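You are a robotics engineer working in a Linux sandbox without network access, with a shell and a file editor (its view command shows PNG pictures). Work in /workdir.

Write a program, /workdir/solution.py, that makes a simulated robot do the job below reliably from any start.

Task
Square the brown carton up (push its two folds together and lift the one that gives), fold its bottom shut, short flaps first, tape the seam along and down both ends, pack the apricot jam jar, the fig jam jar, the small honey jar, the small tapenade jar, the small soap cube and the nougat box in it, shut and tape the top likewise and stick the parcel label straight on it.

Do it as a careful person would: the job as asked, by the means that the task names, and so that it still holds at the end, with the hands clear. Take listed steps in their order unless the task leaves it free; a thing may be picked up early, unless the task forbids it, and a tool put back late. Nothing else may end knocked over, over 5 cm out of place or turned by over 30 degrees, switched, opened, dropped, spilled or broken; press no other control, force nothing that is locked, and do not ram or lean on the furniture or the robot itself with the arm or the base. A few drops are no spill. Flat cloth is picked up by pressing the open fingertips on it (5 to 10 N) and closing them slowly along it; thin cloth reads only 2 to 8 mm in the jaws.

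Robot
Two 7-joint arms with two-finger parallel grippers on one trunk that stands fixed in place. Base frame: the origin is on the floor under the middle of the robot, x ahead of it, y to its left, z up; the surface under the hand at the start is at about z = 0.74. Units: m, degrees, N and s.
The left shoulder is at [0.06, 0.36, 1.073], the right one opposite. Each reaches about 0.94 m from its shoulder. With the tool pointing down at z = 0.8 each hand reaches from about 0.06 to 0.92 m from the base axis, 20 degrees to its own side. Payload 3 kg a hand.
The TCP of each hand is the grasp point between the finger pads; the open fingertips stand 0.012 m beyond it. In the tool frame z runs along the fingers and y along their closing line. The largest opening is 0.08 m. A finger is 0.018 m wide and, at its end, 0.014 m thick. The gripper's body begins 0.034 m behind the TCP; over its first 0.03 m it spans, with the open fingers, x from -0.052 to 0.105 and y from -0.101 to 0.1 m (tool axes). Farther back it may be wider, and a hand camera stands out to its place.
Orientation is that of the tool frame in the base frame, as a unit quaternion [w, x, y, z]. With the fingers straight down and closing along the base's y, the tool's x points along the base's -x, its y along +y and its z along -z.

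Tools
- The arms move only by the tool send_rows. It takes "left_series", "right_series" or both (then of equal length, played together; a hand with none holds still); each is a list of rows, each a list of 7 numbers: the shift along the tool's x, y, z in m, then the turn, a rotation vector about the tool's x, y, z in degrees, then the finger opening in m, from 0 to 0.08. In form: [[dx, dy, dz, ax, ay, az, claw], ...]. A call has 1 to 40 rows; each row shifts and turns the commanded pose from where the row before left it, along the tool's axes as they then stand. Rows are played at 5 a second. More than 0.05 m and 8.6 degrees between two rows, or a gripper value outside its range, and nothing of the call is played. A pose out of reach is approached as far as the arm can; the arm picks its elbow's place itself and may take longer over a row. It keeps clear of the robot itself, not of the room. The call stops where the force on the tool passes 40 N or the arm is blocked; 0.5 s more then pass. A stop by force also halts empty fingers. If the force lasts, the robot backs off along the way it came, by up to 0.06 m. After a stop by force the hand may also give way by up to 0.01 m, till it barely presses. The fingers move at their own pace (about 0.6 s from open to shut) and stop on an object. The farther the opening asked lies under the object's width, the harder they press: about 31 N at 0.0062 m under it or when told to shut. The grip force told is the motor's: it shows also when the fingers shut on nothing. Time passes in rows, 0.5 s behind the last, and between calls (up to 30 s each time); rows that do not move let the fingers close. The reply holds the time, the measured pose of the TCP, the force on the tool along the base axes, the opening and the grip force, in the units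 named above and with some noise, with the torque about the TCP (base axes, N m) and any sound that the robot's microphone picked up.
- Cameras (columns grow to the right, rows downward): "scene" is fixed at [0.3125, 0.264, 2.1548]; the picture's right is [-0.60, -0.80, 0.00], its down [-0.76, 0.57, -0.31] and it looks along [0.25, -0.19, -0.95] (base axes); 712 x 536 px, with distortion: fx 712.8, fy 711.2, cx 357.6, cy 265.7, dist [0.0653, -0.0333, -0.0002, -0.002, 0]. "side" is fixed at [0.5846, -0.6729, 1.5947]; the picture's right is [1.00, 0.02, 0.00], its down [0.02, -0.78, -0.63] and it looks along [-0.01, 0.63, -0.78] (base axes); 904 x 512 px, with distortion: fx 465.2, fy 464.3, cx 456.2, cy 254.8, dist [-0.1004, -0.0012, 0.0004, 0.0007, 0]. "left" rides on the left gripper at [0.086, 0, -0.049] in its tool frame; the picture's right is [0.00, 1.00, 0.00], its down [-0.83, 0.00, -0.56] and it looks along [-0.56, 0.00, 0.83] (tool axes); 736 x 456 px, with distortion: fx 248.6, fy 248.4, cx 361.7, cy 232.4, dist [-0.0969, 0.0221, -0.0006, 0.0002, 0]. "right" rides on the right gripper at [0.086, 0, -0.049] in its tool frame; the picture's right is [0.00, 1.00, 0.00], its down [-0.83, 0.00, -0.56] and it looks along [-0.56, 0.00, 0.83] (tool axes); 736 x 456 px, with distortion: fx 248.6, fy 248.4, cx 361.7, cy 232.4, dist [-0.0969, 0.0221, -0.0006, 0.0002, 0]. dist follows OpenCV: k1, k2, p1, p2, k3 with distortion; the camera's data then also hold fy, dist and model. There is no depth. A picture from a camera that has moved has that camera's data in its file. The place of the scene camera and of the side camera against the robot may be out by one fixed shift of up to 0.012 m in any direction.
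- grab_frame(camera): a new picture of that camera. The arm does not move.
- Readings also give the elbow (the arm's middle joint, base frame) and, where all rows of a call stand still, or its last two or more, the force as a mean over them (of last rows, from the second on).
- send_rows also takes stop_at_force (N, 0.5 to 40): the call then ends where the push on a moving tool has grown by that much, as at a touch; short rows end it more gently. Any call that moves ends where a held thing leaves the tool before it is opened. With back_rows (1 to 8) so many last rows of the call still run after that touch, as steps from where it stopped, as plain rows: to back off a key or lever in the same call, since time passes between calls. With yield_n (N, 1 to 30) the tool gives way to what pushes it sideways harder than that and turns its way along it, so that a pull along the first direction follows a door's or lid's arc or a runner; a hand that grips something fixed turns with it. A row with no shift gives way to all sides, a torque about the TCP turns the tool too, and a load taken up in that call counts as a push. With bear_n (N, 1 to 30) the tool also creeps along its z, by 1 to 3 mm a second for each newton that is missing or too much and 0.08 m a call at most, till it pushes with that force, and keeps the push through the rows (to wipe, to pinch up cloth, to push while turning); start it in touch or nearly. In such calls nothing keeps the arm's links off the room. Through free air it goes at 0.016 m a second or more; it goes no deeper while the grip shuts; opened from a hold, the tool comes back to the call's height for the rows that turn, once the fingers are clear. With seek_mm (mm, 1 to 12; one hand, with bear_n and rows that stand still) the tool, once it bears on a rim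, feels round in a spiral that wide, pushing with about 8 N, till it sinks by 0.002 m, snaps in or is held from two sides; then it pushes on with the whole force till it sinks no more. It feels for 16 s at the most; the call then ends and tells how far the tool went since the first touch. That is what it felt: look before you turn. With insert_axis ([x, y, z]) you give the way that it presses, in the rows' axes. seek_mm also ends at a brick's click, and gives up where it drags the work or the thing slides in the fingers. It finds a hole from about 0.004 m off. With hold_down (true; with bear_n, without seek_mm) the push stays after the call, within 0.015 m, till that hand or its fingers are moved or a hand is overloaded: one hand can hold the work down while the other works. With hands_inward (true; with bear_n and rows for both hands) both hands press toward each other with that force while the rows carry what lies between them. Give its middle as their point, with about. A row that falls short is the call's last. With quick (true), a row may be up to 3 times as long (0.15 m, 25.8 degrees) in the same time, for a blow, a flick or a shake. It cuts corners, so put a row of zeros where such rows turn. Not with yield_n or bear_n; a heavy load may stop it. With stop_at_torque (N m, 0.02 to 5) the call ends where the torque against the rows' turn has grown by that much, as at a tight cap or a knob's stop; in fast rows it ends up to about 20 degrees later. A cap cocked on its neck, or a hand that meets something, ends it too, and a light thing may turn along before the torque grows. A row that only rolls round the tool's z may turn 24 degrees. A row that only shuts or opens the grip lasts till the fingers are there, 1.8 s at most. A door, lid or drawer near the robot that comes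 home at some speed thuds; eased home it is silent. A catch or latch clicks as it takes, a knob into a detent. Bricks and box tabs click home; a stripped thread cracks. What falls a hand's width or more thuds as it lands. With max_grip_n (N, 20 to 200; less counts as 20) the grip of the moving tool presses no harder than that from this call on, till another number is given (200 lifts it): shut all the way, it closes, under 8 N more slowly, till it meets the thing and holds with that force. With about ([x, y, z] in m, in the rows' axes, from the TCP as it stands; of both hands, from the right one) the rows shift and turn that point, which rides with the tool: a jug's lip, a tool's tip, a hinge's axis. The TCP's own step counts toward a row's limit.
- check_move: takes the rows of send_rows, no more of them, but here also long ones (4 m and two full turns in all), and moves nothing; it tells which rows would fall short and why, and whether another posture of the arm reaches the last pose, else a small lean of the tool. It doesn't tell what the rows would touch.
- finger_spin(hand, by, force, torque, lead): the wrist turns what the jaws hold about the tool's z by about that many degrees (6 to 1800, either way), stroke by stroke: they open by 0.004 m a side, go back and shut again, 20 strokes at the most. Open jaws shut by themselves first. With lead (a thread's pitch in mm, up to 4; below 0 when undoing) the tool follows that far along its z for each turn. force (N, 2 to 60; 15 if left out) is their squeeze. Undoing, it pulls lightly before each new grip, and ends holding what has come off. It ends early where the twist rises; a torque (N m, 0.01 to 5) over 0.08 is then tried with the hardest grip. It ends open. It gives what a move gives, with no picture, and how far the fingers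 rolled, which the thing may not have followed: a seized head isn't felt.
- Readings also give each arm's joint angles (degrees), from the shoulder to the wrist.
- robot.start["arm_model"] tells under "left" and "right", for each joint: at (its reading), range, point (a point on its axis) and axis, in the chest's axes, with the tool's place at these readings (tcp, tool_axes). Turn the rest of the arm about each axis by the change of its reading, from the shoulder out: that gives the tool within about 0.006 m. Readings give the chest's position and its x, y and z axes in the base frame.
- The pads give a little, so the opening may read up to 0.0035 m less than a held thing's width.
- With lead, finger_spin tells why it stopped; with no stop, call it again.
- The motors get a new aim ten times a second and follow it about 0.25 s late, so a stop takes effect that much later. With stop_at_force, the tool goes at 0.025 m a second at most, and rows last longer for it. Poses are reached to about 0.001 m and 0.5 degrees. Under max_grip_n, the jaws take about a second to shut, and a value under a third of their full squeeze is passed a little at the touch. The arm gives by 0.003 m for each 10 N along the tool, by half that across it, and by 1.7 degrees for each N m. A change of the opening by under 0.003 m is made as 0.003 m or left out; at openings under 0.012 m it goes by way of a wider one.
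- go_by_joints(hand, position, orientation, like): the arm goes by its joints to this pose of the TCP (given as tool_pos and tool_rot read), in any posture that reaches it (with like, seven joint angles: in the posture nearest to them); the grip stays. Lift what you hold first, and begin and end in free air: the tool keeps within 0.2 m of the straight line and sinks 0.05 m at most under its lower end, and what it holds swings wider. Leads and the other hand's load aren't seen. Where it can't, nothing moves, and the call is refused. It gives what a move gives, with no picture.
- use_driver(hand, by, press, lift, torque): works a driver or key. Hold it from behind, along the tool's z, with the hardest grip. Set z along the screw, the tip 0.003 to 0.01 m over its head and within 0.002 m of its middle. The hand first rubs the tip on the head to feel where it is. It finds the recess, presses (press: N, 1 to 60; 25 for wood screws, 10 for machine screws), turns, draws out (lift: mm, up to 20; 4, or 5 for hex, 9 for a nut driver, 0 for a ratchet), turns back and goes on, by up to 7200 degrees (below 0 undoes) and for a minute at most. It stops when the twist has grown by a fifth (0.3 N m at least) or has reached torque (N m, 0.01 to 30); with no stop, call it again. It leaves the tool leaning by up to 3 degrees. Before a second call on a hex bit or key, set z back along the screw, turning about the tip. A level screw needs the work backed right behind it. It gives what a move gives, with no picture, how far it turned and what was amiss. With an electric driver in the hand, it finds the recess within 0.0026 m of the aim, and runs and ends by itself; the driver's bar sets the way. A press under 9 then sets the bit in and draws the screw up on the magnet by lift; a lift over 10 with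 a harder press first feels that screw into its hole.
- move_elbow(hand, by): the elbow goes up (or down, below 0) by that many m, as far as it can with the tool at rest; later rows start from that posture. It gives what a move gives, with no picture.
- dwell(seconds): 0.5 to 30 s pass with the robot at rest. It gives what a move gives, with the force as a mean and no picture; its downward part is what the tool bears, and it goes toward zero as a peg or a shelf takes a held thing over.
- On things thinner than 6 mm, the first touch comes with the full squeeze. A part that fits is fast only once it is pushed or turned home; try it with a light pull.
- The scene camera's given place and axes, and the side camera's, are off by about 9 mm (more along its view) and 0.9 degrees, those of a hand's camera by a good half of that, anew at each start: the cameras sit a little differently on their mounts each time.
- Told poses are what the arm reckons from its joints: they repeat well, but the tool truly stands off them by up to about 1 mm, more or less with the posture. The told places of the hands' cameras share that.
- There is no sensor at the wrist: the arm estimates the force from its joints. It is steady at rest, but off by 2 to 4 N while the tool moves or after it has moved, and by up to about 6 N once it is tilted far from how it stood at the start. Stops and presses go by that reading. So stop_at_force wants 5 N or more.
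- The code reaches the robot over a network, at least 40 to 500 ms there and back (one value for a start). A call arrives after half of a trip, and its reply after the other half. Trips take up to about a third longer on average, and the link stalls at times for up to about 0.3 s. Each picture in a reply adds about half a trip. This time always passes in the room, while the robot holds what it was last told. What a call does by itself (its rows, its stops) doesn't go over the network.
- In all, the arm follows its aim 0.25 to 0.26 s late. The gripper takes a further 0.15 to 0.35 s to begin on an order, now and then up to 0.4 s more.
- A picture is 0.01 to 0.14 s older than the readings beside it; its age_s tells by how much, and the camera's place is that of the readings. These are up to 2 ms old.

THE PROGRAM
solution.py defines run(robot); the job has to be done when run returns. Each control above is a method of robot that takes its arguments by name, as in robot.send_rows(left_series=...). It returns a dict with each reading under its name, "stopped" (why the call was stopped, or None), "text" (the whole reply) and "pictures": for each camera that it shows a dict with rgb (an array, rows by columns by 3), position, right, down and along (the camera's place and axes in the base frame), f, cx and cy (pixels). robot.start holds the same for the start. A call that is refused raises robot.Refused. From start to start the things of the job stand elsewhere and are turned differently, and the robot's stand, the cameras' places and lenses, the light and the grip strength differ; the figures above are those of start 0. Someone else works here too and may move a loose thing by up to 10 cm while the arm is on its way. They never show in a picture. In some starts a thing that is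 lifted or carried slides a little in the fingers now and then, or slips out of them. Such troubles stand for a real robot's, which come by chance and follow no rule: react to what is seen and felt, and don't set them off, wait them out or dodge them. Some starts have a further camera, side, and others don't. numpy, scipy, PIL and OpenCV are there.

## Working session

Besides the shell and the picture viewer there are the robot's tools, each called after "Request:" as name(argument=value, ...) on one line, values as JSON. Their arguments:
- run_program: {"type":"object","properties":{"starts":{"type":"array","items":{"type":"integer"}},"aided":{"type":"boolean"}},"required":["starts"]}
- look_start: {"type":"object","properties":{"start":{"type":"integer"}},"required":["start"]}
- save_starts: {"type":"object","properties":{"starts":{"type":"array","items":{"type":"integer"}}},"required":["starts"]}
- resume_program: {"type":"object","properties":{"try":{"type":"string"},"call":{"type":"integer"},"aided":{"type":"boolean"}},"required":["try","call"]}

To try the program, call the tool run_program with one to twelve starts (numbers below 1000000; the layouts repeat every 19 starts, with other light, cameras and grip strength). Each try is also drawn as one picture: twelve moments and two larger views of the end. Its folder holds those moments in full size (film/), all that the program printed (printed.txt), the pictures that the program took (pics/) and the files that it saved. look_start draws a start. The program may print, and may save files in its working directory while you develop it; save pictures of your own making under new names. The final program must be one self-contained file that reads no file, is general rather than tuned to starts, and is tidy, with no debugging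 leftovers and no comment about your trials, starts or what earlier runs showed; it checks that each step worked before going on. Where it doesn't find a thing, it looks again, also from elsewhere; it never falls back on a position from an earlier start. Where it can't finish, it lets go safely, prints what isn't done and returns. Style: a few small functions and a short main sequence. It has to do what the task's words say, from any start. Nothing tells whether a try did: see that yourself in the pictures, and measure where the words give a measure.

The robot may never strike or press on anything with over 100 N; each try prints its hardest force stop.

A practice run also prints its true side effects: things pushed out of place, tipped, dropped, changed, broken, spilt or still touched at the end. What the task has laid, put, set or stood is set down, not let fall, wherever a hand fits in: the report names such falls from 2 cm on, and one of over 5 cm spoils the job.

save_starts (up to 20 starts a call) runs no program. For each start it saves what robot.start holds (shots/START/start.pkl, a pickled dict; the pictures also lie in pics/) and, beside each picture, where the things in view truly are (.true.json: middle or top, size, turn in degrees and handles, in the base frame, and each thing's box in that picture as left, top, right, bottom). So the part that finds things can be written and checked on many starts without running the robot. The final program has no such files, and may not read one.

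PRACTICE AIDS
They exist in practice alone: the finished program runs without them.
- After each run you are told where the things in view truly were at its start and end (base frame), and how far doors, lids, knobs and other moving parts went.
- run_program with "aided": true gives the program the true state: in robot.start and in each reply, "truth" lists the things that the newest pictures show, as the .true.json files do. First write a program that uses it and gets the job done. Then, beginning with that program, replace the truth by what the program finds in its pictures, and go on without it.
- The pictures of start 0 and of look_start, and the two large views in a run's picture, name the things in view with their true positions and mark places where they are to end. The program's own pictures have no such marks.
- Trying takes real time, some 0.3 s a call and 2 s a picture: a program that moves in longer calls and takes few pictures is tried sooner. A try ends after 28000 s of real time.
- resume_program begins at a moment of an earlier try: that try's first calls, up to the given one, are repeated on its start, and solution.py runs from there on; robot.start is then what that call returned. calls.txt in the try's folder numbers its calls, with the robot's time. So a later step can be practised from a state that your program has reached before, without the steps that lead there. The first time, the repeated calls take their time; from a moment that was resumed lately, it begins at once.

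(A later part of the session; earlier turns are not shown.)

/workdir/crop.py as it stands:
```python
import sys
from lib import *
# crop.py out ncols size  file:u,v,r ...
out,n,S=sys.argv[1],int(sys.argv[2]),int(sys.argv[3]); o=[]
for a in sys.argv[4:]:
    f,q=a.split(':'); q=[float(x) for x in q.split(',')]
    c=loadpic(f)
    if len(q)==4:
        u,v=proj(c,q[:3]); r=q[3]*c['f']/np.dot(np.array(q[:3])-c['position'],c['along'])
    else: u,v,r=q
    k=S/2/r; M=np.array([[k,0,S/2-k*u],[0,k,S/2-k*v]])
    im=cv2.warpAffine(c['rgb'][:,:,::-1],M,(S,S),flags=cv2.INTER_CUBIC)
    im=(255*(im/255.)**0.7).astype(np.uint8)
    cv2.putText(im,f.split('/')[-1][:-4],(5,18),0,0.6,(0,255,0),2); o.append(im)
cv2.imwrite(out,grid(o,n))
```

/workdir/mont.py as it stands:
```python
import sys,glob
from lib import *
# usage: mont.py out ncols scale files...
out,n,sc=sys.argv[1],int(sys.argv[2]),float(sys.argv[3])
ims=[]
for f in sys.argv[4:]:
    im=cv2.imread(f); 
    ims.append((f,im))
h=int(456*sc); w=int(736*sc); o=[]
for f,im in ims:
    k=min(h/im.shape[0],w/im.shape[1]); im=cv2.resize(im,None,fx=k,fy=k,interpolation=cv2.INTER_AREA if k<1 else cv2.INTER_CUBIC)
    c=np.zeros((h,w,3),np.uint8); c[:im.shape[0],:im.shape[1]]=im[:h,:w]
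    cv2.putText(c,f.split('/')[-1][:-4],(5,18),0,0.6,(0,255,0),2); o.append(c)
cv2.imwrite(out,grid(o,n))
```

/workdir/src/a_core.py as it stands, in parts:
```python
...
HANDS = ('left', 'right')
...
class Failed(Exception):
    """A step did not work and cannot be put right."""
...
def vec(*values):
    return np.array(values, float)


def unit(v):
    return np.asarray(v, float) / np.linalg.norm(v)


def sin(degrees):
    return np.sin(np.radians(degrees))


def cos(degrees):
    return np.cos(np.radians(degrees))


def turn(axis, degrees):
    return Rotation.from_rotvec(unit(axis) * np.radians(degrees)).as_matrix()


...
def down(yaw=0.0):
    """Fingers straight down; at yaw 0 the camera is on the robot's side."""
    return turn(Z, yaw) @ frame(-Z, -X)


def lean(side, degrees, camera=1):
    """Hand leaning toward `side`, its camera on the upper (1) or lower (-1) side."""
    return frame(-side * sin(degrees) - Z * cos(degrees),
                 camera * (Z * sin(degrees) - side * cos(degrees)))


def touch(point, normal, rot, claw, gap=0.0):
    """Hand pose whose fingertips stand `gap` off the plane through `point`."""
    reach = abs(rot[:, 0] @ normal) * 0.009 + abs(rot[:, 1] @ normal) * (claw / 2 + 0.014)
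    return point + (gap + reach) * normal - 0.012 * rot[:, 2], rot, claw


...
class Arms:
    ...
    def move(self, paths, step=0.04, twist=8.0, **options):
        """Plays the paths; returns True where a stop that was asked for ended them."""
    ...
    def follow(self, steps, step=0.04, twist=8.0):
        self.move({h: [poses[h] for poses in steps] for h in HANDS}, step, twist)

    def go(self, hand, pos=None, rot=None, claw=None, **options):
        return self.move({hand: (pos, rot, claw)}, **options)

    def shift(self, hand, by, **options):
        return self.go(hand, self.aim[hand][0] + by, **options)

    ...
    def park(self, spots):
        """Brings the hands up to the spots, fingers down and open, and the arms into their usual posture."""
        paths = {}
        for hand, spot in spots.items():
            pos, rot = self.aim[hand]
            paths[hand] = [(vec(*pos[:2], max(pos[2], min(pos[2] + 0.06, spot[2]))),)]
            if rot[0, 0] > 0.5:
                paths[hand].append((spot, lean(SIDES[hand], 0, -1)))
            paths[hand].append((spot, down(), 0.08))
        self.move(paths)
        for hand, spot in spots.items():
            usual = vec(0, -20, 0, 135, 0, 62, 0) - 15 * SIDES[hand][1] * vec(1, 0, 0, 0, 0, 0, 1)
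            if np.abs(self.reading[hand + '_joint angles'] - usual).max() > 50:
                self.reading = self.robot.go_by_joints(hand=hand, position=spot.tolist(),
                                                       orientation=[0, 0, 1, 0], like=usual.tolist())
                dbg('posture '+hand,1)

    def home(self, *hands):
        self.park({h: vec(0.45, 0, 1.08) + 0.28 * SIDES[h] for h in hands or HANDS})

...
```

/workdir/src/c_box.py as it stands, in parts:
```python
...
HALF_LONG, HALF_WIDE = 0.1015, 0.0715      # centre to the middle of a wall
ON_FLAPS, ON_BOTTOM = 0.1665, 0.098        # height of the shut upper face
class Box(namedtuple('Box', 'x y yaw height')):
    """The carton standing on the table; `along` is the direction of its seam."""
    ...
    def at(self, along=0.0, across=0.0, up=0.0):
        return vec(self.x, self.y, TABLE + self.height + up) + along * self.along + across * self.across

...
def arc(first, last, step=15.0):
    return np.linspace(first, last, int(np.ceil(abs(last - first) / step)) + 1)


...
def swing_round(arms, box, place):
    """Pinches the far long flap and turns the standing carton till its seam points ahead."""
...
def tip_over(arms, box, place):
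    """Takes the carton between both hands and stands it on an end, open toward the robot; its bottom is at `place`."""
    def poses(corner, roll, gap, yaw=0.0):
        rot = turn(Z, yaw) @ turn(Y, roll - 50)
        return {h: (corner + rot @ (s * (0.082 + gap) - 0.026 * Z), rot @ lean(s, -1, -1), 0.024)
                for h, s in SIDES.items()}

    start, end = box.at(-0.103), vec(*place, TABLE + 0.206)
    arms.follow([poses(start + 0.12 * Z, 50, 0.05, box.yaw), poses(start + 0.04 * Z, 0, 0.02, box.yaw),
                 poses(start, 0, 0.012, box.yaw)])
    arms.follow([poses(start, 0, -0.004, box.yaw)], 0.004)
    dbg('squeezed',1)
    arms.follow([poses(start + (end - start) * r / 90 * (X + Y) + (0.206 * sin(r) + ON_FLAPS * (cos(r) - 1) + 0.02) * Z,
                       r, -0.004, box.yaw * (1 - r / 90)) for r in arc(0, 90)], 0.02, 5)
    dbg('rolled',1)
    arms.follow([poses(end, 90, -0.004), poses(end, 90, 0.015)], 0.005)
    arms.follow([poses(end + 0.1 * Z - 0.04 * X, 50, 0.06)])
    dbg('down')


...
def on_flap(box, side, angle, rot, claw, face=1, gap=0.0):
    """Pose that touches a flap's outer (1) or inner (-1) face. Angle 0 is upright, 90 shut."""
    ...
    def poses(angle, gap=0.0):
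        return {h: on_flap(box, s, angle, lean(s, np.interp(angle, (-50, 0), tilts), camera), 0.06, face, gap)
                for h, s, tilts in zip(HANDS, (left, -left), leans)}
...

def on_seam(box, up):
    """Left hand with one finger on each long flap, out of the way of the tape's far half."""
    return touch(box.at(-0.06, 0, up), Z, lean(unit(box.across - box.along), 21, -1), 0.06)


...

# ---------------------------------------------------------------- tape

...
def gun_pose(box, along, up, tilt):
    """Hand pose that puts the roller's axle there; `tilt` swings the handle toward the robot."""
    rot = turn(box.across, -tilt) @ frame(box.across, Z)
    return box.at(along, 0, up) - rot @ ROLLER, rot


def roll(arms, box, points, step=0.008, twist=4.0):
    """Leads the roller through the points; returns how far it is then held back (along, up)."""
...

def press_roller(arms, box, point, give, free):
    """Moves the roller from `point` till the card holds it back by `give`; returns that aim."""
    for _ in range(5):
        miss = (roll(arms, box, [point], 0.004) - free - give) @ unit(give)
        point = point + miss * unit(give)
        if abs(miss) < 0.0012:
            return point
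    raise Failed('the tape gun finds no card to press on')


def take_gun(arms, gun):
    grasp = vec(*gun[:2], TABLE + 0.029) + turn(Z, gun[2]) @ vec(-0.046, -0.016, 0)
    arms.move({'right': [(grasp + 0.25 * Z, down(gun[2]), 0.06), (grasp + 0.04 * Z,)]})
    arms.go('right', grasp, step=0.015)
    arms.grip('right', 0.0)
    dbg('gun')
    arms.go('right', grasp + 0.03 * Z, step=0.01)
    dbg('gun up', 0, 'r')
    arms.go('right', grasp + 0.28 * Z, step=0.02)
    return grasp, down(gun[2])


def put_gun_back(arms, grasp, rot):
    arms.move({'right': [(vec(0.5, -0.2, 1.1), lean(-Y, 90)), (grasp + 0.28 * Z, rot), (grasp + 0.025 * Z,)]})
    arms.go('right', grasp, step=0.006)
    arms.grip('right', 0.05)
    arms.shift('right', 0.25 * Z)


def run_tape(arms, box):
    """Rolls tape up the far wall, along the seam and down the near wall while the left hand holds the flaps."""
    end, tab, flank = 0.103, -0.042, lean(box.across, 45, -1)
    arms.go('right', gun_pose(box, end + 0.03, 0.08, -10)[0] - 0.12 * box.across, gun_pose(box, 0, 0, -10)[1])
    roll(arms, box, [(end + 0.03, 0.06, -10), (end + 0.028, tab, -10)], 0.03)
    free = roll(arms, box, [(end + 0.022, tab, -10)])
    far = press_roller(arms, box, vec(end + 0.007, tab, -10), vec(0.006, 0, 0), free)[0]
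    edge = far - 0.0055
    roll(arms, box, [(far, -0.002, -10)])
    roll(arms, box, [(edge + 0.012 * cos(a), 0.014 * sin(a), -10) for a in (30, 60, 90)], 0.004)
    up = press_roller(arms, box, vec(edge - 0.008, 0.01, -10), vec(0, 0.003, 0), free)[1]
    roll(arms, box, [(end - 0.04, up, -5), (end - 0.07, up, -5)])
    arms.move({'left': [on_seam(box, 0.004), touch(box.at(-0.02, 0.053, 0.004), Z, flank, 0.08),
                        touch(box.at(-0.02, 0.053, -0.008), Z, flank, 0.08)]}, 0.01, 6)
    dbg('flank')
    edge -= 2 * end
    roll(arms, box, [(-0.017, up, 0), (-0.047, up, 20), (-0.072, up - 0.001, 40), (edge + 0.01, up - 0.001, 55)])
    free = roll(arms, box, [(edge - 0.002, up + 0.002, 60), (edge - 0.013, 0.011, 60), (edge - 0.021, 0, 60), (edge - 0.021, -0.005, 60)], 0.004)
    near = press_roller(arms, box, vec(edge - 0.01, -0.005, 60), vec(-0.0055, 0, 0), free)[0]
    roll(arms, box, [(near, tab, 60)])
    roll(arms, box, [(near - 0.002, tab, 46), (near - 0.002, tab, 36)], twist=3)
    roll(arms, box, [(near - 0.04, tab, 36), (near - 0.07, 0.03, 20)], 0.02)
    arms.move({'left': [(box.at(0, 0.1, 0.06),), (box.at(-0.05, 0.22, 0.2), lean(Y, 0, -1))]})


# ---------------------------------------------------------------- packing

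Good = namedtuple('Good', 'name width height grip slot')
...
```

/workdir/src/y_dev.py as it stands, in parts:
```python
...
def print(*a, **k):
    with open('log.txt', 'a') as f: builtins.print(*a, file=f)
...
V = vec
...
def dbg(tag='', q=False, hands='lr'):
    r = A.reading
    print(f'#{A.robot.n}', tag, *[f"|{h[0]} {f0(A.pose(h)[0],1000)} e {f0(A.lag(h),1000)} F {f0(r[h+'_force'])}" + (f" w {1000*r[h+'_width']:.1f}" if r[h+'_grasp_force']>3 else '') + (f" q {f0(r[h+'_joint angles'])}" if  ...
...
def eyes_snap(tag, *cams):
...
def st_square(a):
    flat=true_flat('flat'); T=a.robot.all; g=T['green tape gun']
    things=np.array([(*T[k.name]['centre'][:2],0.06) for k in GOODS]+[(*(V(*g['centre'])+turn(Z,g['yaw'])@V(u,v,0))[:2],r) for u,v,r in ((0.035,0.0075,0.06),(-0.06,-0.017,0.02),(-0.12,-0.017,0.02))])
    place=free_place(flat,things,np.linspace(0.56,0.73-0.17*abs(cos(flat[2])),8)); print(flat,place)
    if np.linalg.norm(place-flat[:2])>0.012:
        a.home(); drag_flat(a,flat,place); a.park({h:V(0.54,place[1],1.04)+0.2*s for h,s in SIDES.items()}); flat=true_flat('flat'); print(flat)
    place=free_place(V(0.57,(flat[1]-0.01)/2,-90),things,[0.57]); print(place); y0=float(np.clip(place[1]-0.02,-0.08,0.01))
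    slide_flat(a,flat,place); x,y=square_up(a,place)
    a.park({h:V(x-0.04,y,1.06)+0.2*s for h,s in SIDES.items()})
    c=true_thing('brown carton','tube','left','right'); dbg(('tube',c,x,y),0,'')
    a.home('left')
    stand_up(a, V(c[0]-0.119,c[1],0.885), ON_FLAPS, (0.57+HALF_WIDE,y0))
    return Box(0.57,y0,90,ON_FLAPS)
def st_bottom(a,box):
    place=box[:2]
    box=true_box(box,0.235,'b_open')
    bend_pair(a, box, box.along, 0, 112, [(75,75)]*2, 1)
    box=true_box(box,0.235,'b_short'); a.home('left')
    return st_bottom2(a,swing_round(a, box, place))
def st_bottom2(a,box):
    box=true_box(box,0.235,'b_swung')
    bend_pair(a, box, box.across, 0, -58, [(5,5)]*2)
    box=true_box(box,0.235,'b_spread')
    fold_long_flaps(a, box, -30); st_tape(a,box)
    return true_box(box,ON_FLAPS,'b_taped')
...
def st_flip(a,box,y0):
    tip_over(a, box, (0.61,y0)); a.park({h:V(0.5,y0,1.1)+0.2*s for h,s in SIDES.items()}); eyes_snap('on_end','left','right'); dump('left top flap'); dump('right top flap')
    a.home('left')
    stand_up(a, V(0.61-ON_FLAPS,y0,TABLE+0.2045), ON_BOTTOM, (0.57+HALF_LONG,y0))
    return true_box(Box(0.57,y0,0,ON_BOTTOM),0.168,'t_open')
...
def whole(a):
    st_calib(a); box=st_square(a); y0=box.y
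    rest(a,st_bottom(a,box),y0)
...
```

```bash
cd /workdir && for r in runs/054_start15 runs/054_start11; do ./L 170 $r | sed -n '/b_spread/,$p' | sed -e 's/| th \(..\).* in /\1 /'; done; grep -c rip runs/054*/log.txt; grep -h snap runs/054*/log.txt
```

```text
#77 ('b_spread', '574,11', 0, 'off', '0,0') 87 574,11,900 y-180 t90
#79 held |l 574,24,918 e 0,-0,1 F -1,-1,4 q 3,22,29,120,14,31,107 |r 614,-119,943 e -0,0,-1 F 0,-2,-2 q 2,24,7,119,82,67,40 88 564,12,90
#80 right |l 574,24,918 e 0,-0,1 F 0,-1,4 |r 614,-36,941 e 0,2,4 F 1,-1,8 88 563,16,900 y180 t90
#83 left |l 574,51,942 e 0,-1,3 F -1,-1,5 q 3,16,25,124,39,34,-95 |r 614,-36,940 e -0,2,2 F 1,-2,6 q 7,27,11,115,88,60,41 89 562,17,900 y1
#85 both |l 574,48,928 e 0,-1,3 F -1,-1,2 |r 615,-28,919 e 1,3,8 F 0,-3,14 89 562,20,900 y180 t90
#86 swung |l 511,13,920 e -0,-1,6 F -4,-1,9 q 34,11,4,137,7,10,-14 |r 614,-29,916 e -0,2,6 F 1,-3,11 q 8,30,11,114,89,60,39 90 559,-8,898 
#87 rest |l 511,14,920 e 0,-0,6 F -4,2,11 |r 614,-138,1026 e 0,1,-0 F -1,-1,-2 90 559,-8,898 y180 t91
#90 ('held', '559,-8', 0, 'off', '-15,-19') 90 559,-8,898 y180 t91
#97 gun |l 512,14,920 e 1,0,6 F -0,2,10 |r 563,-194,770 e -0,-0,1 F -1,-2,-0 w 22.1 90 560,-7,898 y180 t91
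#98 gun up |r 563,-194,800 e -0,-0,1 F -3,1,-8 w 21.9 90 560,-7,898 y180 t91
#101 ('roll', '131,-42', '-0,-8,10') 90 560,-7,898 y180 t91
#102 ('roll', '125,-42', '6,-12,1') 90 560,-7,898 y180 t91
#103 ('roll', '110,-42', '48,-3,-4') 90 560,-7,898 y180 t91
#104 ('roll', '108,-42', '59,-11,-9') 90 560,-7,898 y180 t91
#105 ('roll', '107,-2', '42,-15,-6') 90 560,-7,898 y180 t91
#106 ('roll', '102,14', '2,-11,-1') 90 560,-7,898 y180 t91
#107 ('roll', '94,10', '-3,-5,11') 90 560,-7,898 y180 t91
#108 ('roll', '94,8', '-17,-2,30') 90 560,-7,898 y180 t91
#109 ('roll', '33,8', '-17,4,30') 90 560,-7,898 y180 t91
#110 flank |l 540,54,921 e 1,0,7 F -1,-3,17 |r 642,-7,1101 e -0,1,3 F 2,-2,2 w 21.9 90 560,-6,899 y180 t91
#112 ('roll', '-94,7', '14,11,15') 90 559,1,899 y180 t90
#113 ('roll', '-125,-5', '-9,2,-7') 90 560,3,899 y180 t90
#114 ('roll', '-114,-5', '-13,2,-23') 90 560,3,899 y180 t90
#115 ('roll', '-109,-5', '-30,0,-31') 90 560,3,900 y180 t90
#116 ('roll', '-106,-5', '-36,-1,-32') 90 560,3,900 y180 t90
#117 ('roll', '-103,-5', '-35,1,-32') 90 560,4,900 y180 t90
#118 ('roll', '-100,-5', '-34,9,-43') 90 560,4,900 y180 t90
FAILED the tape gun finds no card to press on
#118 abort |l 540,54,921 e 1,1,7 F -1,-2,16 q -16,19,44,130,63,32,-120 |r 312,-6,1023 e -1,2,-2 F -5,-3,-6 w 23.7 q 8,-16,28,166,124,80,-31 | th 90 BB:90 FB:90 LB:90 RB:9
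#77 ('b_spread', '575,3', 0, 'off', '2,1') 86 575,3,900 y-180 t90
#79 held |l 575,16,918 e 0,0,1 F 2,-1,3 q 5,22,27,120,15,31,108 |r 614,-127,943 e -1,-0,-1 F -1,-2,0 q -16,25,25,119,76,62,41 88 565,5,9
#80 right |l 575,16,918 e 0,0,1 F 2,-0,3 |r 615,-44,940 e -0,2,3 F -0,-3,9 87 566,10,900 y-179 t90
#83 left |l 575,43,942 e 0,-1,3 F 2,-3,6 q 2,17,27,123,37,33,-93 |r 615,-44,939 e -0,2,2 F -0,-3,5 q -9,29,28,116,81,54,42 89 561,12,900 y
#85 both |l 575,40,926 e -0,-1,1 F -0,-2,3 |r 615,-36,918 e 0,2,8 F -1,-2,20 89 561,15,900 y-180 t90
#86 swung |l 512,6,920 e -0,-0,6 F -1,0,11 q 34,12,5,136,6,10,-12 |r 615,-37,916 e 0,2,5 F -2,-2,16 q -8,33,28,114,82,53,40 89 561,-13,898
#87 rest |l 512,7,920 e -0,1,6 F -2,3,12 |r 614,-147,1026 e -1,0,-1 F -2,-1,-1 89 561,-13,898 y-180 t91
#90 ('held', '561,-13', 0, 'off', '-14,-16') 89 561,-13,898 y-180 t91
#97 gun |l 512,6,920 e -0,0,6 F -0,1,13 |r 601,-314,768 e -1,0,-1 F -1,-1,0 w 22.0 89 561,-13,898 y-180 t91
#98 gun up |r 601,-314,798 e -1,1,-1 F -1,0,-5 w 22.0 89 561,-13,898 y-180 t91
#101 ('roll', '131,-42', '-2,5,-3') 89 561,-13,898 y-180 t91
#102 ('roll', '125,-42', '-7,2,2') 89 561,-13,898 y-180 t91
#103 ('roll', '110,-42', '39,1,-10') 89 561,-13,898 y-180 t91
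#104 ('roll', '109,-42', '49,-0,-13') 89 561,-13,898 y-180 t91
#105 ('roll', '108,-2', '47,-2,-18') 89 561,-13,898 y-180 t91
#106 ('roll', '103,14', '-4,-1,-4') 89 561,-13,898 y-180 t91
#107 ('roll', '95,10', '-19,13,11') 89 562,-13,898 y-180 t91
#108 ('roll', '95,8', '-21,8,27') 89 562,-13,898 y-180 t91
#109 ('roll', '33,7', '-26,15,31') 89 562,-13,898 y-180 t91
#110 flank |l 542,48,921 e 1,0,8 F 1,-0,20 |r 644,-13,1101 e -0,0,3 F -1,-1,6 w 22.0 89 561,-12,898 y-180 t91
#112 ('roll', '-93,6', '20,10,24') 89 561,-7,899 y-180 t91
#113 ('roll', '-124,-5', '-8,4,-14') 89 561,-2,900 y-180 t90
#114 ('roll', '-113,-5', '-27,6,-37') 89 561,-2,900 y-180 t90
#115 ('roll', '-110,-5', '-41,1,-52') 89 561,-2,900 y-179 t90
#116 ('roll', '-107,-5', '-44,10,-43') 89 561,-2,900 y-179 t90
#117 ('roll', '-106,-5', '-45,9,-51') 89 561,-2,900 y-179 t90
#118 ('roll', '-104,-5', '-59,8,-53') 89 561,-2,900 y-179 t90
#119 ('roll', '-104,-42', '-43,15,-41') 89 562,-2,900 y-179 t90
 NOTE 120 ['heard: snap']
#120 ('roll', '-106,-42', '-35,11,-27') 89 562,-1,900 y-179 t90
#121 ('roll', '-174,30', '13,20,-12') 89 562,-1,900 y-179 t90
#128 posture left |l 556,203,1076 e 1,-0,-0 F 1,-0,1 q -12,-6,28,124,3,61,15 |r 554,-197,1075 e -0,0,-2 F -1,-1,1 q -17,-6,34,124,4,61,16 | th 89 BB:90 FB:90 LB:90 RB:90 
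#130 ('b_taped', '562,-1', 1, 'off', '-13,-4') 89 562,-1,900 y-179 t90
#132 squeezed |l 478,79,890 e 0,4,-0 F -1,12,5 q -73,-25,110,140,-113,13,67 |r 481,-85,888 e 1,-4,-2 F -2,-12,1 q -62,-55,102,154,-25,-23,-1 | th 89 BB:90 BT:7 FB:90 RB:9
 NOTE 133 ['right hand out of reach, approached as far as the arm can: row 21 (row 21: the arm would meet the other arm; short by .006 m and 4.0 degrees)']
FAILED a pose was out of reach
#133 abort |l 573,83,978 e 0,0,0 F -1,12,-1 q -136,-27,158,95,18,85,-74 |r 571,-81,980 e 0,0,0 F 1,-11,-1 q -26,41,64,98,-24,82,-44 89 605,
runs/054_start11/log.txt:8
runs/054_start15/log.txt:7
runs/054_start6/log.txt:6
  NOTE 120 ['heard: snap']
```

```bash
cd /workdir && sed -i 's/            usual = vec(0, -20, 0, 135, 0, 62, 0) - .*/            usual = vec(15, -15, 0, 135, 0, 60, 15)/' src/a_core.py && cat > e.py <<'EOF'
CALL0=85
def experiment(a):
    box=Box(0.574,0.011,0,ON_FLAPS)
    p0=touch(box.at(0, 0.033, 0.004), Z, lean(box.across, 21, -1), 0.06); a.aim['left']=p0[:2]
    p1=on_seam(box,0.004)
    for k in np.linspace(0,1,7)[1:]:
        a.move({'left':(p0[0]+(p1[0]-p0[0])*k, turn(Z,45*k)@p0[1])},0.008,6); eyes_snap('x','side','left'); dbg(round(k,2),0,'l')
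    a.move({'left':on_seam(box,-0.007)},0.008); eyes_snap('x','side'); dbg('down',0,'l')
EOF
./B
```

```text
(no output)
```

Request:
resume_program(try="054_start15", call=85, aided=true)

```text
start 15: the program ran to its end; ended at 194 s after 20 calls; force stops 0; side effects: pc carton back bottom is still touched; pc carton front bottom is still touched; picture: runs/055_start15/film.png
truly, at the start (base frame, m): brown carton middle [0.653, 0.185, 0.741], turned -103.0 degrees; apricot jam jar middle [0.59, 0.487, 0.774], turned -86.0 degrees; brown carton inside top [0.612, 0.194, 0.813], turned -103.0 degrees; fig jam jar middle [0.596, 0.406, 0.774], turned -86.0 degrees; small honey jar middle [0.675, 0.493, 0.774], turned -86.0 degrees; small tapenade jar middle [0.681, 0.411, 0.774], turned -86.0 degrees; small soap cube middle [0.506, 0.482, 0.767], turned -86.0 degrees; nougat box middle [0.511, 0.4, 0.765], turned -86.0 degrees; parcel label middle [0.6, -0.363, 0.815], turned -86.0 degrees; brown carton back wall middle [0.621, 0.048, 0.75], turned to 178.0 degrees (shut 90.0, open 0.0); brown carton back bottom flap middle [0.541, 0.067, 0.75], turned to 0.0 degrees (shut 90.0, open 0.0); brown carton back top flap middle [0.702, 0.029, 0.75], turned to 0.0 degrees (shut 90.0, open 0.0); brown carton right bottom flap middle [0.537, 0.037, 0.744], turned to -0.0 degrees (shut 90.0, open 0.0); goods tray middle [0.593, 0.446, 0.748], turned -86.0 degrees; green tape gun middle [0.605, -0.169, 0.769], turned 11.0 degrees; brown carton front bottom flap middle [0.572, 0.203, 0.741], turned to 0.0 degrees (shut 90.0, open 0.0)
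truly, at the end (base frame, m): brown carton middle [0.56, 0.065, 0.858], turned 180.0 degrees; apricot jam jar middle [0.59, 0.487, 0.774], turned -86.0 degrees; brown carton inside top [0.559, -0.008, 0.898], turned 180.0 degrees; fig jam jar middle [0.596, 0.406, 0.774], turned -86.0 degrees; small honey jar middle [0.675, 0.493, 0.774], turned -86.0 degrees; small tapenade jar middle [0.681, 0.411, 0.774], turned -86.0 degrees; small soap cube middle [0.506, 0.482, 0.767], turned -86.0 degrees; nougat box middle [0.511, 0.4, 0.765], turned -86.0 degrees; parcel label middle [0.6, -0.363, 0.815], turned -86.0 degrees; brown carton left bottom flap middle [0.625, -0.008, 0.9], turned to 90.0 degrees (shut 90.0, open 0.0); brown carton right bottom flap middle [0.493, -0.007, 0.9], turned to 90.0 degrees (shut 90.0, open 0.0); brown carton front bottom flap middle [0.559, 0.028, 0.904], turned to 90.3 degrees (shut 90.0, open 0.0); brown carton back bottom flap middle [0.559, -0.044, 0.903], turned to 90.3 degrees (shut 90.0, open 0.0); brown carton left wall middle [0.661, -0.007, 0.856], turned to 89.8 degrees (shut 90.0, open 0.0); brown carton right wall middle [0.458, -0.006, 0.856], turned to 89.8 degrees (shut 90.0, open 0.0); brown carton back wall middle [0.559, -0.078, 0.855], turned to 90.2 degrees (shut 90.0, open 0.0)
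truly, parts that move: brown carton back wall turns from 90 (shut) to 0 (open) degrees: 178 at the start, 46.2 to 178 on the way, 90.2 at the end; brown carton back bottom flap turns from 90 (shut) to 0 (open) degrees: 0 at the start, -57.1 to 90.3 on the way, 90.3 at the end; brown carton back top flap turns from 90 (shut) to 0 (open) degrees: 0 at the start, 0 to 0.4 on the way, 0.4 at the end; brown carton right bottom flap turns from 90 (shut) to 0 (open) degrees: -0 at the start, -0 to 102.7 on the way, 90 at the end; brown carton front bottom flap turns from 90 (shut) to 0 (open) degrees: 0 at the start, -56.3 to 90.3 on the way, 90.3 at the end; brown carton left bottom flap turns from 90 (shut) to 0 (open) degrees: 0 at the start, 0 to 102.7 on the way, 90 at the end; brown carton left wall turns from 90 (shut) to 0 (open) degrees: 2 at the start, 2 to 133.8 on the way, 89.8 at the end; brown carton left top flap turns from 90 (shut) to 0 (open) degrees: 0 at the start, 0 to 0 on the way, 0 at the end
```

```bash
cd /workdir && ./L 170; P=$(ls runs/055_start15/pics/*side.png | tail -7); python crop.py v/m.png 4 400 $(for p in $P; do echo $p:0.55,0.02,0.92,0.14; done)
```

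```text
runs/055_start15 11:42:40
#88 .17 |l 565,42,928 e 2,-0,3 F 2,-0,3 | th 89 BB:90 FB:81 LB:90 RB:90 in 561,11,900 y180 t90
#91 .33 |l 554,37,928 e 1,1,3 F 2,0,2 | th 89 BB:90 FB:81 LB:90 RB:90 in 561,5,899 y180 t90
#94 .5 |l 543,32,927 e 1,1,2 F 2,1,2 | th 90 BB:90 FB:83 LB:90 RB:90 in 560,-1,899 y180 t91
#97 .67 |l 532,25,926 e -0,-0,2 F 1,-1,2 | th 90 BB:90 FB:84 LB:90 RB:90 in 559,-6,899 y180 t91
#100 .83 |l 522,20,926 e 0,0,1 F 0,1,1 | th 90 BB:90 FB:84 LB:90 RB:90 in 559,-8,898 y180 t91
#103 1.0 |l 510,14,927 e -1,-0,2 F 1,0,0 | th 90 BB:90 FB:84 LB:90 RB:90 in 559,-8,898 y180 t91
#105 down |l 511,14,920 e -0,-0,6 F -3,-2,9 | th 90 BB:90 FB:90 LB:90 RB:90 in 559,-8,898 y180 t91
```

View /workdir/v/m.png

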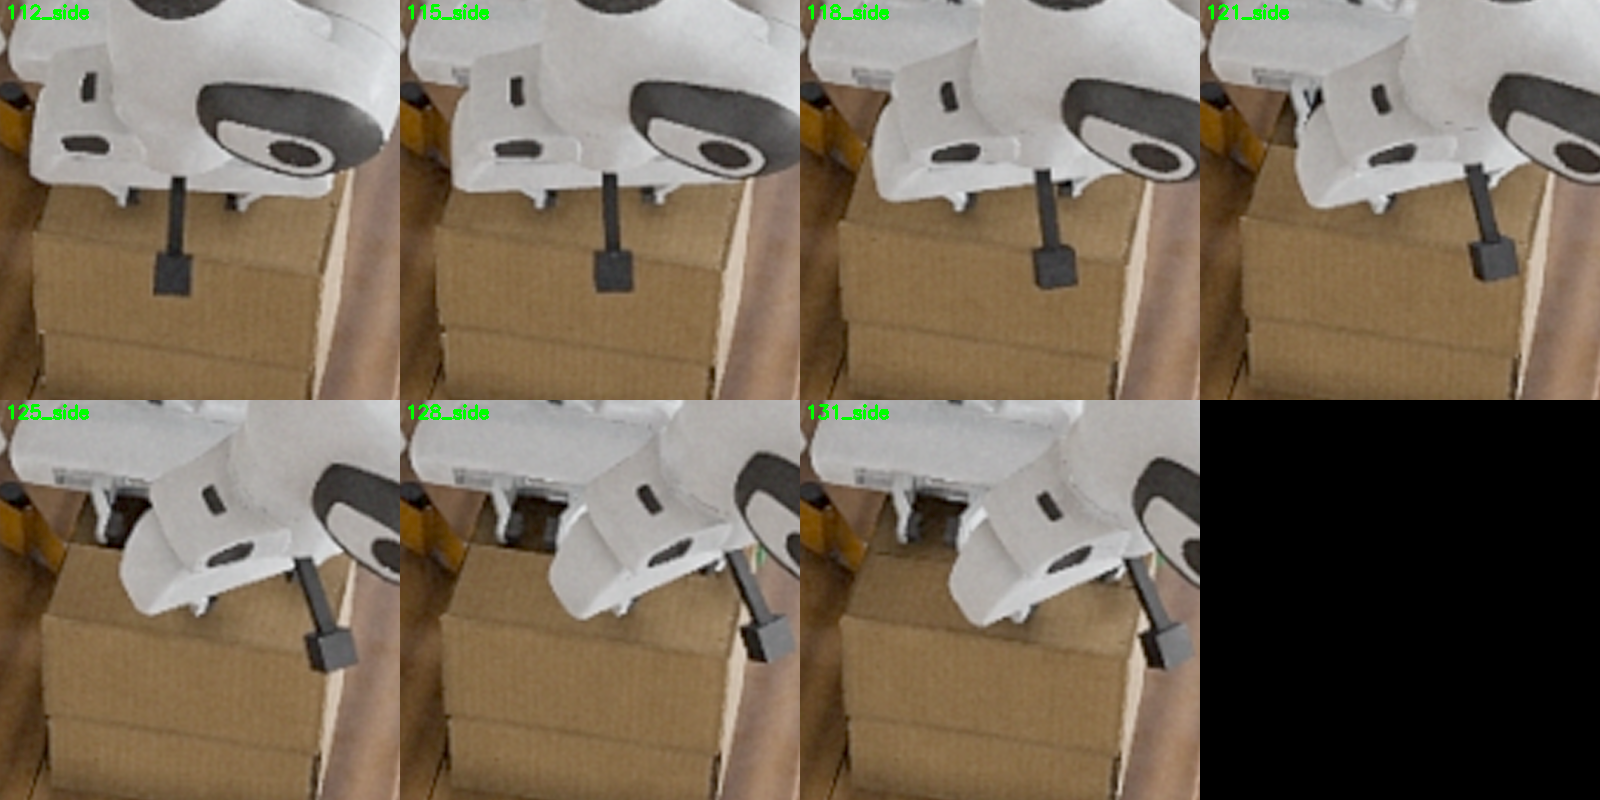

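```bash
cd /workdir && ls runs/054_start15/pics/*.png | tail -9 | tr '\n' ' '; python - <<'EOF'
import json
for l in open('/workdir/runs/054_start15/looks.jsonl'):
    d=json.loads(l)
    if d['tag'] in('held','gun'):
        print(d['tag'],d['cam'])
        for k,t in d['truth'].items():
            if 'top flap' in k or 'wall' in k: print('  ',k,t['centre'],t['pivot'],t['now'],t['axis'])
EOF
python mont.py v/m.png 2 1.2 $(ls runs/054_start15/pics/*right.png | tail -4)
```

```text
runs/054_start15/pics/098_left.png runs/054_start15/pics/099_right.png runs/054_start15/pics/114_right.png runs/054_start15/pics/115_scene.png runs/054_start15/pics/117_right.png runs/054_start15/pics/119_right.png runs/054_start15/pics/148_scene.png runs/054_start15/pics/149_left.png runs/054_start15/pics/150_right.png held right
   brown carton right wall [0.458, -0.007, 0.856] [0.46, 0.064, 0.858] 89.8 [0.0, -0.02, 1.0]
   brown carton back wall [0.559, -0.078, 0.855] [0.459, -0.076, 0.855] 90.2 [0.0, -0.02, 1.0]
   brown carton right top flap [0.458, -0.005, 0.777] [0.458, -0.005, 0.812] 0.0 [-0.01, -1.0, -0.02]
held scene
   brown carton right wall [0.458, -0.007, 0.856] [0.46, 0.064, 0.858] 89.8 [0.0, -0.02, 1.0]
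   brown carton back wall [0.559, -0.078, 0.855] [0.459, -0.076, 0.855] 90.2 [0.0, -0.02, 1.0]
   brown carton right top flap [0.458, -0.005, 0.777] [0.458, -0.005, 0.812] 0.0 [-0.01, -1.0, -0.02]
gun right
   brown carton right wall [0.458, -0.006, 0.856] [0.46, 0.064, 0.858] 89.7 [0.0, -0.02, 1.0]
   brown carton back wall [0.559, -0.078, 0.855] [0.459, -0.076, 0.855] 90.3 [0.0, -0.02, 1.0]
   brown carton right top flap [0.458, -0.004, 0.777] [0.458, -0.005, 0.812] 0.0 [-0.01, -1.0, -0.02]
```

View /workdir/v/m.png

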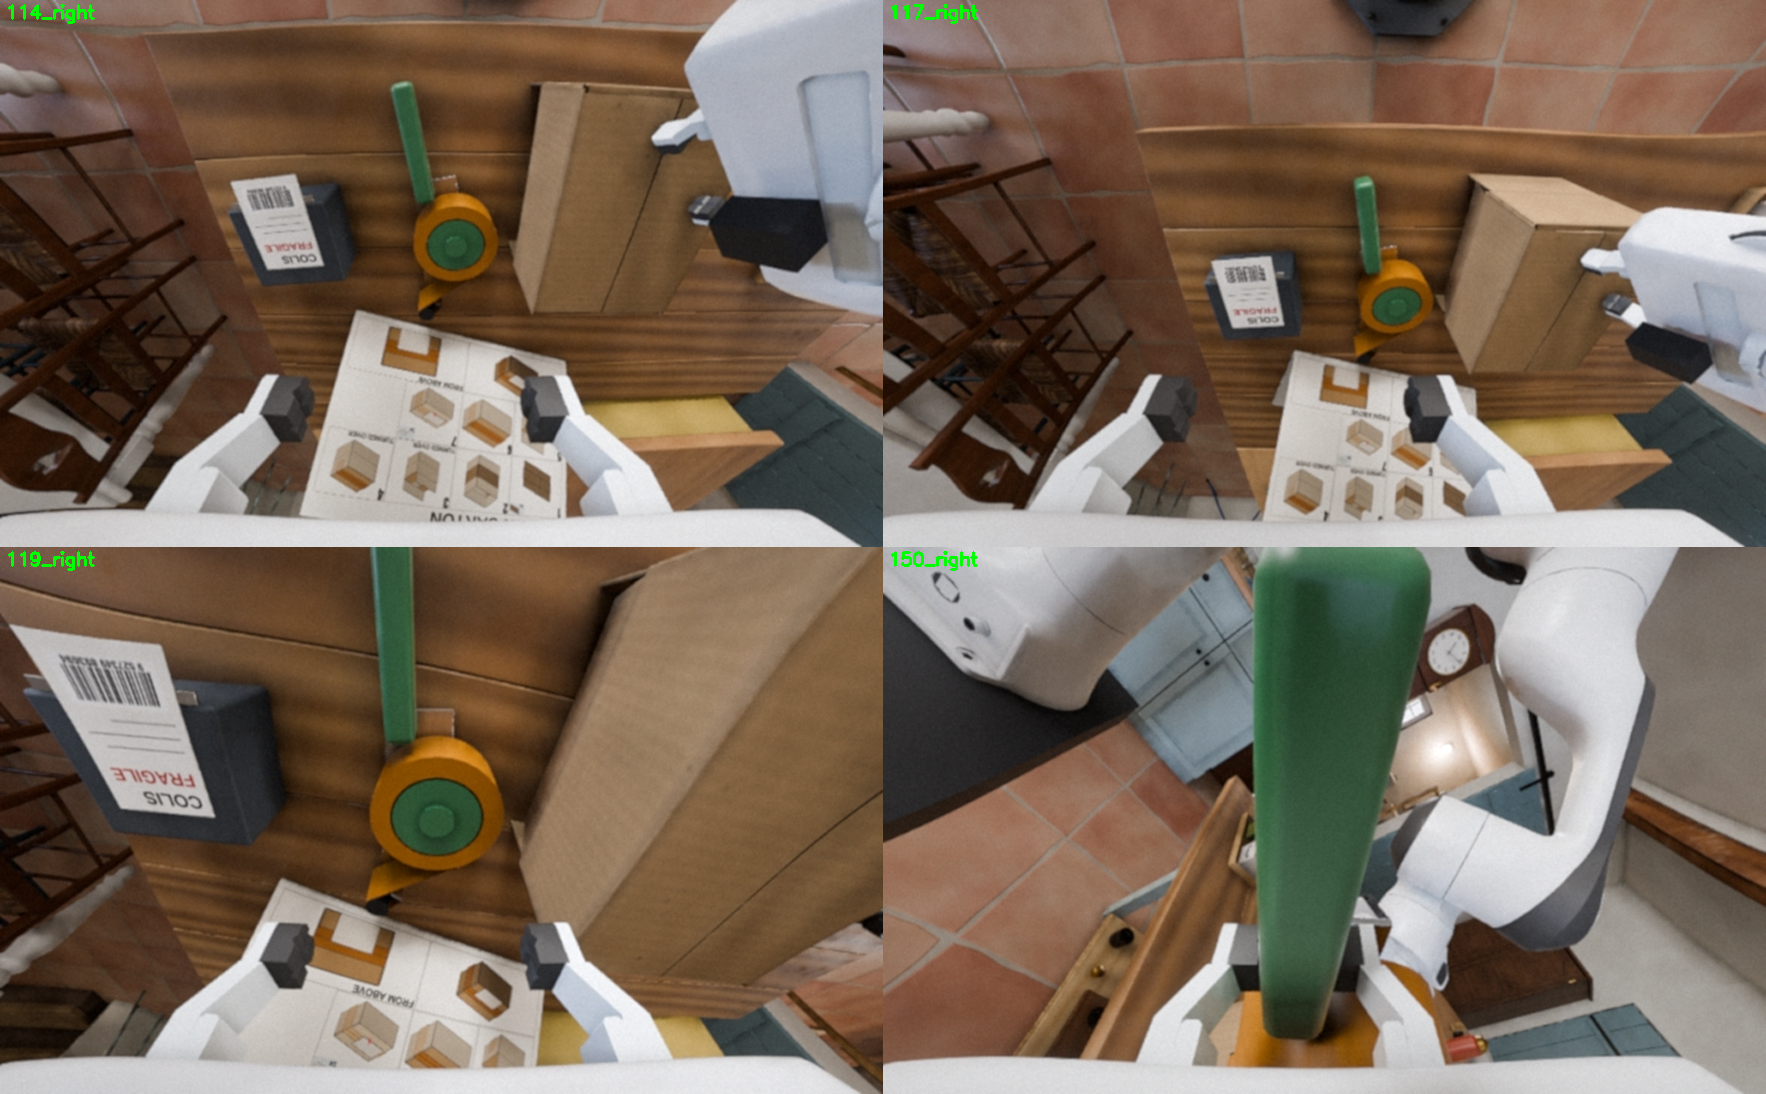

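```bash
cd /workdir && python - <<'EOF'
s=open('src/c_box.py').read()
a=s.index('def on_seam'); b=s.index('# ---------------------------------------------------------------- tape')
s=s[:a]+'''def on_seam(box, up, swing=45, lift=0):
    """Left hand with one finger on the left flap; swung round that finger, the other one comes onto the right flap."""
    side, fingers = turn(Z, swing) @ box.across, turn(Z, swing) @ box.along
    return touch(box.at(-0.008, 0.029, up) - 0.037 * fingers, Z, turn(side, lift) @ lean(side, 30, -1), 0.06)


def fold_long_flaps(arms, box):
    """Holds the short flaps down and folds the long ones over them; the left hand keeps them shut."""
    holder = lean(box.across, 20)

    def hold(up):
        return touch(box.at(across=0.0085, up=up), Z, holder, 0.08)

    def right(angle, gap=0.0):
        pos, rot, claw = on_flap(box, -box.across, angle, lean(-box.across, 70), 0.02, gap=gap)
        return pos + 0.03 * box.along, rot, claw

    def left(angle, gap=0.0):
        pos, rot, claw = on_flap(box, box.across, angle, lean(box.across, 30, -1), 0.06, gap=gap)
        return pos - 0.045 * box.along, rot, claw

    arms.move({'left': [(box.at(0, 0.1, 0.17), down(), 0.08), hold(0.1)],
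               'right': [(box.at(0.03, -0.17, 0.12), down()), right(-30, 0.015)]})
    arms.move({'left': [hold(0.05), hold(-0.0045)]}, 0.008)
    dbg('held',1)
    arms.move({'right': [right(a) for a in arc(-30, 60)]}, 0.008)
    dbg('right')
    arms.shift('left', -0.11 * holder[:, 2], step=0.02)
    arms.move({'left': [(box.at(-0.04, 0.16, 0.15), down()), (box.at(-0.04, 0.15, 0.13), left(0)[1]), left(-30, 0.015)]})
    arms.move({'left': [left(a) for a in arc(-30, 60)]}, 0.008)
    dbg('left',1)
    arms.follow([{'left': left(a), 'right': right(a)} for a in (75, 90)], 0.006)
    dbg('both')
    arms.move({'left': [on_seam(box, -0.001, swing, 5) for swing in arc(0, 45)] + [on_seam(box, -0.0045)]}, 0.008, 6)
    dbg('swung',1)
    arms.move({'right': [right(80), (box.at(0.03, -0.15, 0.12),)]}, 0.025)
    dbg('rest')


'''+s[b:]
a=s.index('def press_roller'); b=s.index('def take_gun')
s=s[:a]+'''def press_roller(arms, box, point, way, give, free):
    """Moves the roller from `point` along `way` till the card holds it back by `give`; returns that aim."""
    width = arms.width('right')
    for _ in range(10):
        miss = np.linalg.norm(give) - (roll(arms, box, [point], 0.004) - free) @ unit(give)
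        if miss < 0.0004 or arms.width('right') > width + 0.0004:       # or the handle begins to prise the fingers
            return point
        point = point + max(0.8 * miss, 0.001) * way
    raise Failed('the tape gun finds no card to press on')


'''+s[b:]
a=s.index('def run_tape'); b=s.index('# ---------------------------------------------------------------- packing')
s=s[:a]+'''def run_tape(arms, box):
    """Rolls tape up the far wall, along the seam and down the near wall while the left hand holds the flaps."""
    end, tab, flank = 0.103, -0.042, lean(box.across, 45, -1)
    arms.go('right', gun_pose(box, end + 0.03, 0.08, -10)[0] - 0.12 * box.across, gun_pose(box, 0, 0, -10)[1], step=0.02, twist=5)
    roll(arms, box, [(end + 0.03, 0.06, -10), (end + 0.028, tab, -10)], 0.02)
    free = roll(arms, box, [(end + 0.022, tab, -10)])
    far = press_roller(arms, box, vec(end + 0.01, tab, -10), -X, vec(0.0055, 0, 0), free)[0]
    edge = far - 0.0055
    roll(arms, box, [(far, -0.002, -10)])
    roll(arms, box, [(edge + 0.012 * cos(a), 0.014 * sin(a), -10) for a in (30, 60, 90)], 0.004)
    up = press_roller(arms, box, vec(edge - 0.008, 0.011, -10), -Y, vec(0, 0.0025, 0), free)[1]
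    roll(arms, box, [(end - 0.04, up, -5), (0.036, up, -5)])
    arms.move({'left': [on_seam(box, 0.004), touch(box.at(-0.02, 0.05, 0.004), Z, flank, 0.08),
                        touch(box.at(-0.02, 0.05, -0.004), Z, flank, 0.08)]}, 0.01, 6)
    dbg('flank')
    edge -= 2 * end
    roll(arms, box, [(-0.017, up, 0), (-0.047, up, 20), (-0.072, up - 0.001, 40), (edge + 0.01, up - 0.001, 55)])
    free = roll(arms, box, [(edge - 0.002, up + 0.002, 60), (edge - 0.013, 0.011, 60), (edge - 0.021, 0, 60),
                            (edge - 0.021, -0.005, 60)], 0.004)
    near = press_roller(arms, box, vec(edge - 0.012, -0.005, 60), X, vec(-0.0025, -0.0022, 0), free)[0] + 0.0015
    roll(arms, box, [(near, tab, 60)])
    roll(arms, box, [(near - 0.001, tab, 46), (near - 0.001, tab, 36)], twist=3)
    roll(arms, box, [(near - 0.04, tab, 36), (near - 0.07, 0.03, 20)], 0.02)
    arms.move({'left': [(box.at(0, 0.1, 0.06),), (box.at(-0.05, 0.22, 0.2), lean(Y, 0, -1))]})


'''+s[b:]
s=s.replace("rot @ lean(s, -1, -1), 0.024)","rot @ lean(s, 8, -1), 0.024)").replace("s * (0.082 + gap) - 0.026 * Z","s * (0.0835 + gap) - 0.024 * Z")
s=s.replace("""    arms.follow([poses(start + 0.12 * Z, 50, 0.05, box.yaw), poses(start + 0.04 * Z, 0, 0.02, box.yaw),
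                 poses(start, 0, 0.012, box.yaw)])
""","""    arms.follow([poses(start + 0.12 * Z, 50, 0.08, box.yaw), poses(start + 0.06 * Z, 0, 0.06, box.yaw)])
    dbg('pre',1)
    for hand in HANDS:
        arms.posture(hand, (7, 16, 36, 137, -107, 41, 46))
    dbg('pre',1)
    arms.follow([poses(start + 0.02 * Z, 0, 0.02, box.yaw), poses(start, 0, 0.012, box.yaw)])
""")
s=s.replace("arms.move({'right': [(vec(0.5, -0.2, 1.1), lean(-Y, 90)), (grasp + 0.28 * Z, rot), (grasp + 0.025 * Z,)]})","arms.move({'right': [(vec(0.5, -0.2, 1.1), lean(-Y, 90)), (grasp + 0.25 * Z, rot), (grasp + 0.025 * Z,)]}, 0.02, 5)")
open('src/c_box.py','w').write(s)

s=open('src/a_core.py').read()
a=s.index("        for hand, spot in spots.items():\n            usual"); b=s.index("    def home(")
s=s[:a]+'''        for hand in spots:
            self.posture(hand, (15, -15, 0, 135, 0, 60, 15))

    def posture(self, hand, joints):
        """Brings the arm into the posture nearest to these joint angles; the hand ends where it is."""
        if np.abs(vec(*self.reading[hand + '_joint angles']) - joints).max() > 50:
            pos, rot = self.aim[hand]
            self.reading = self.robot.go_by_joints(hand=hand, position=pos.tolist(), like=list(joints),
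                                                   orientation=np.roll(Rotation.from_matrix(rot).as_quat(), 1).tolist())
            dbg('posture '+hand,1,hand[0])

'''+s[b:]
open('src/a_core.py','w').write(s)
s=open('src/y_dev.py').read()
s=s.replace("fold_long_flaps(a, box, -30)","fold_long_flaps(a, box)").replace("ON_FLAPS, (0.57+HALF_WIDE,y0))\n    return Box(0.57,y0,90,ON_FLAPS)","ON_FLAPS, (0.6+HALF_WIDE,y0))\n    return Box(0.6,y0,90,ON_FLAPS)")
s=s.replace("return st_bottom2(a,swing_round(a, box, place))","return st_bottom2(a,swing_round(a, box, (0.61,place[1])))")
s=s.replace("tip_over(a, box, (0.61,y0))","tip_over(a, box, (0.62,y0))").replace("V(0.61-ON_FLAPS,y0","V(0.62-ON_FLAPS,y0")
open('src/y_dev.py','w').write(s)
EOF
cat > e.py <<'EOF'
CALL0=0
def experiment(a): whole(a)
EOF
./B
```

```text
(no output)
```

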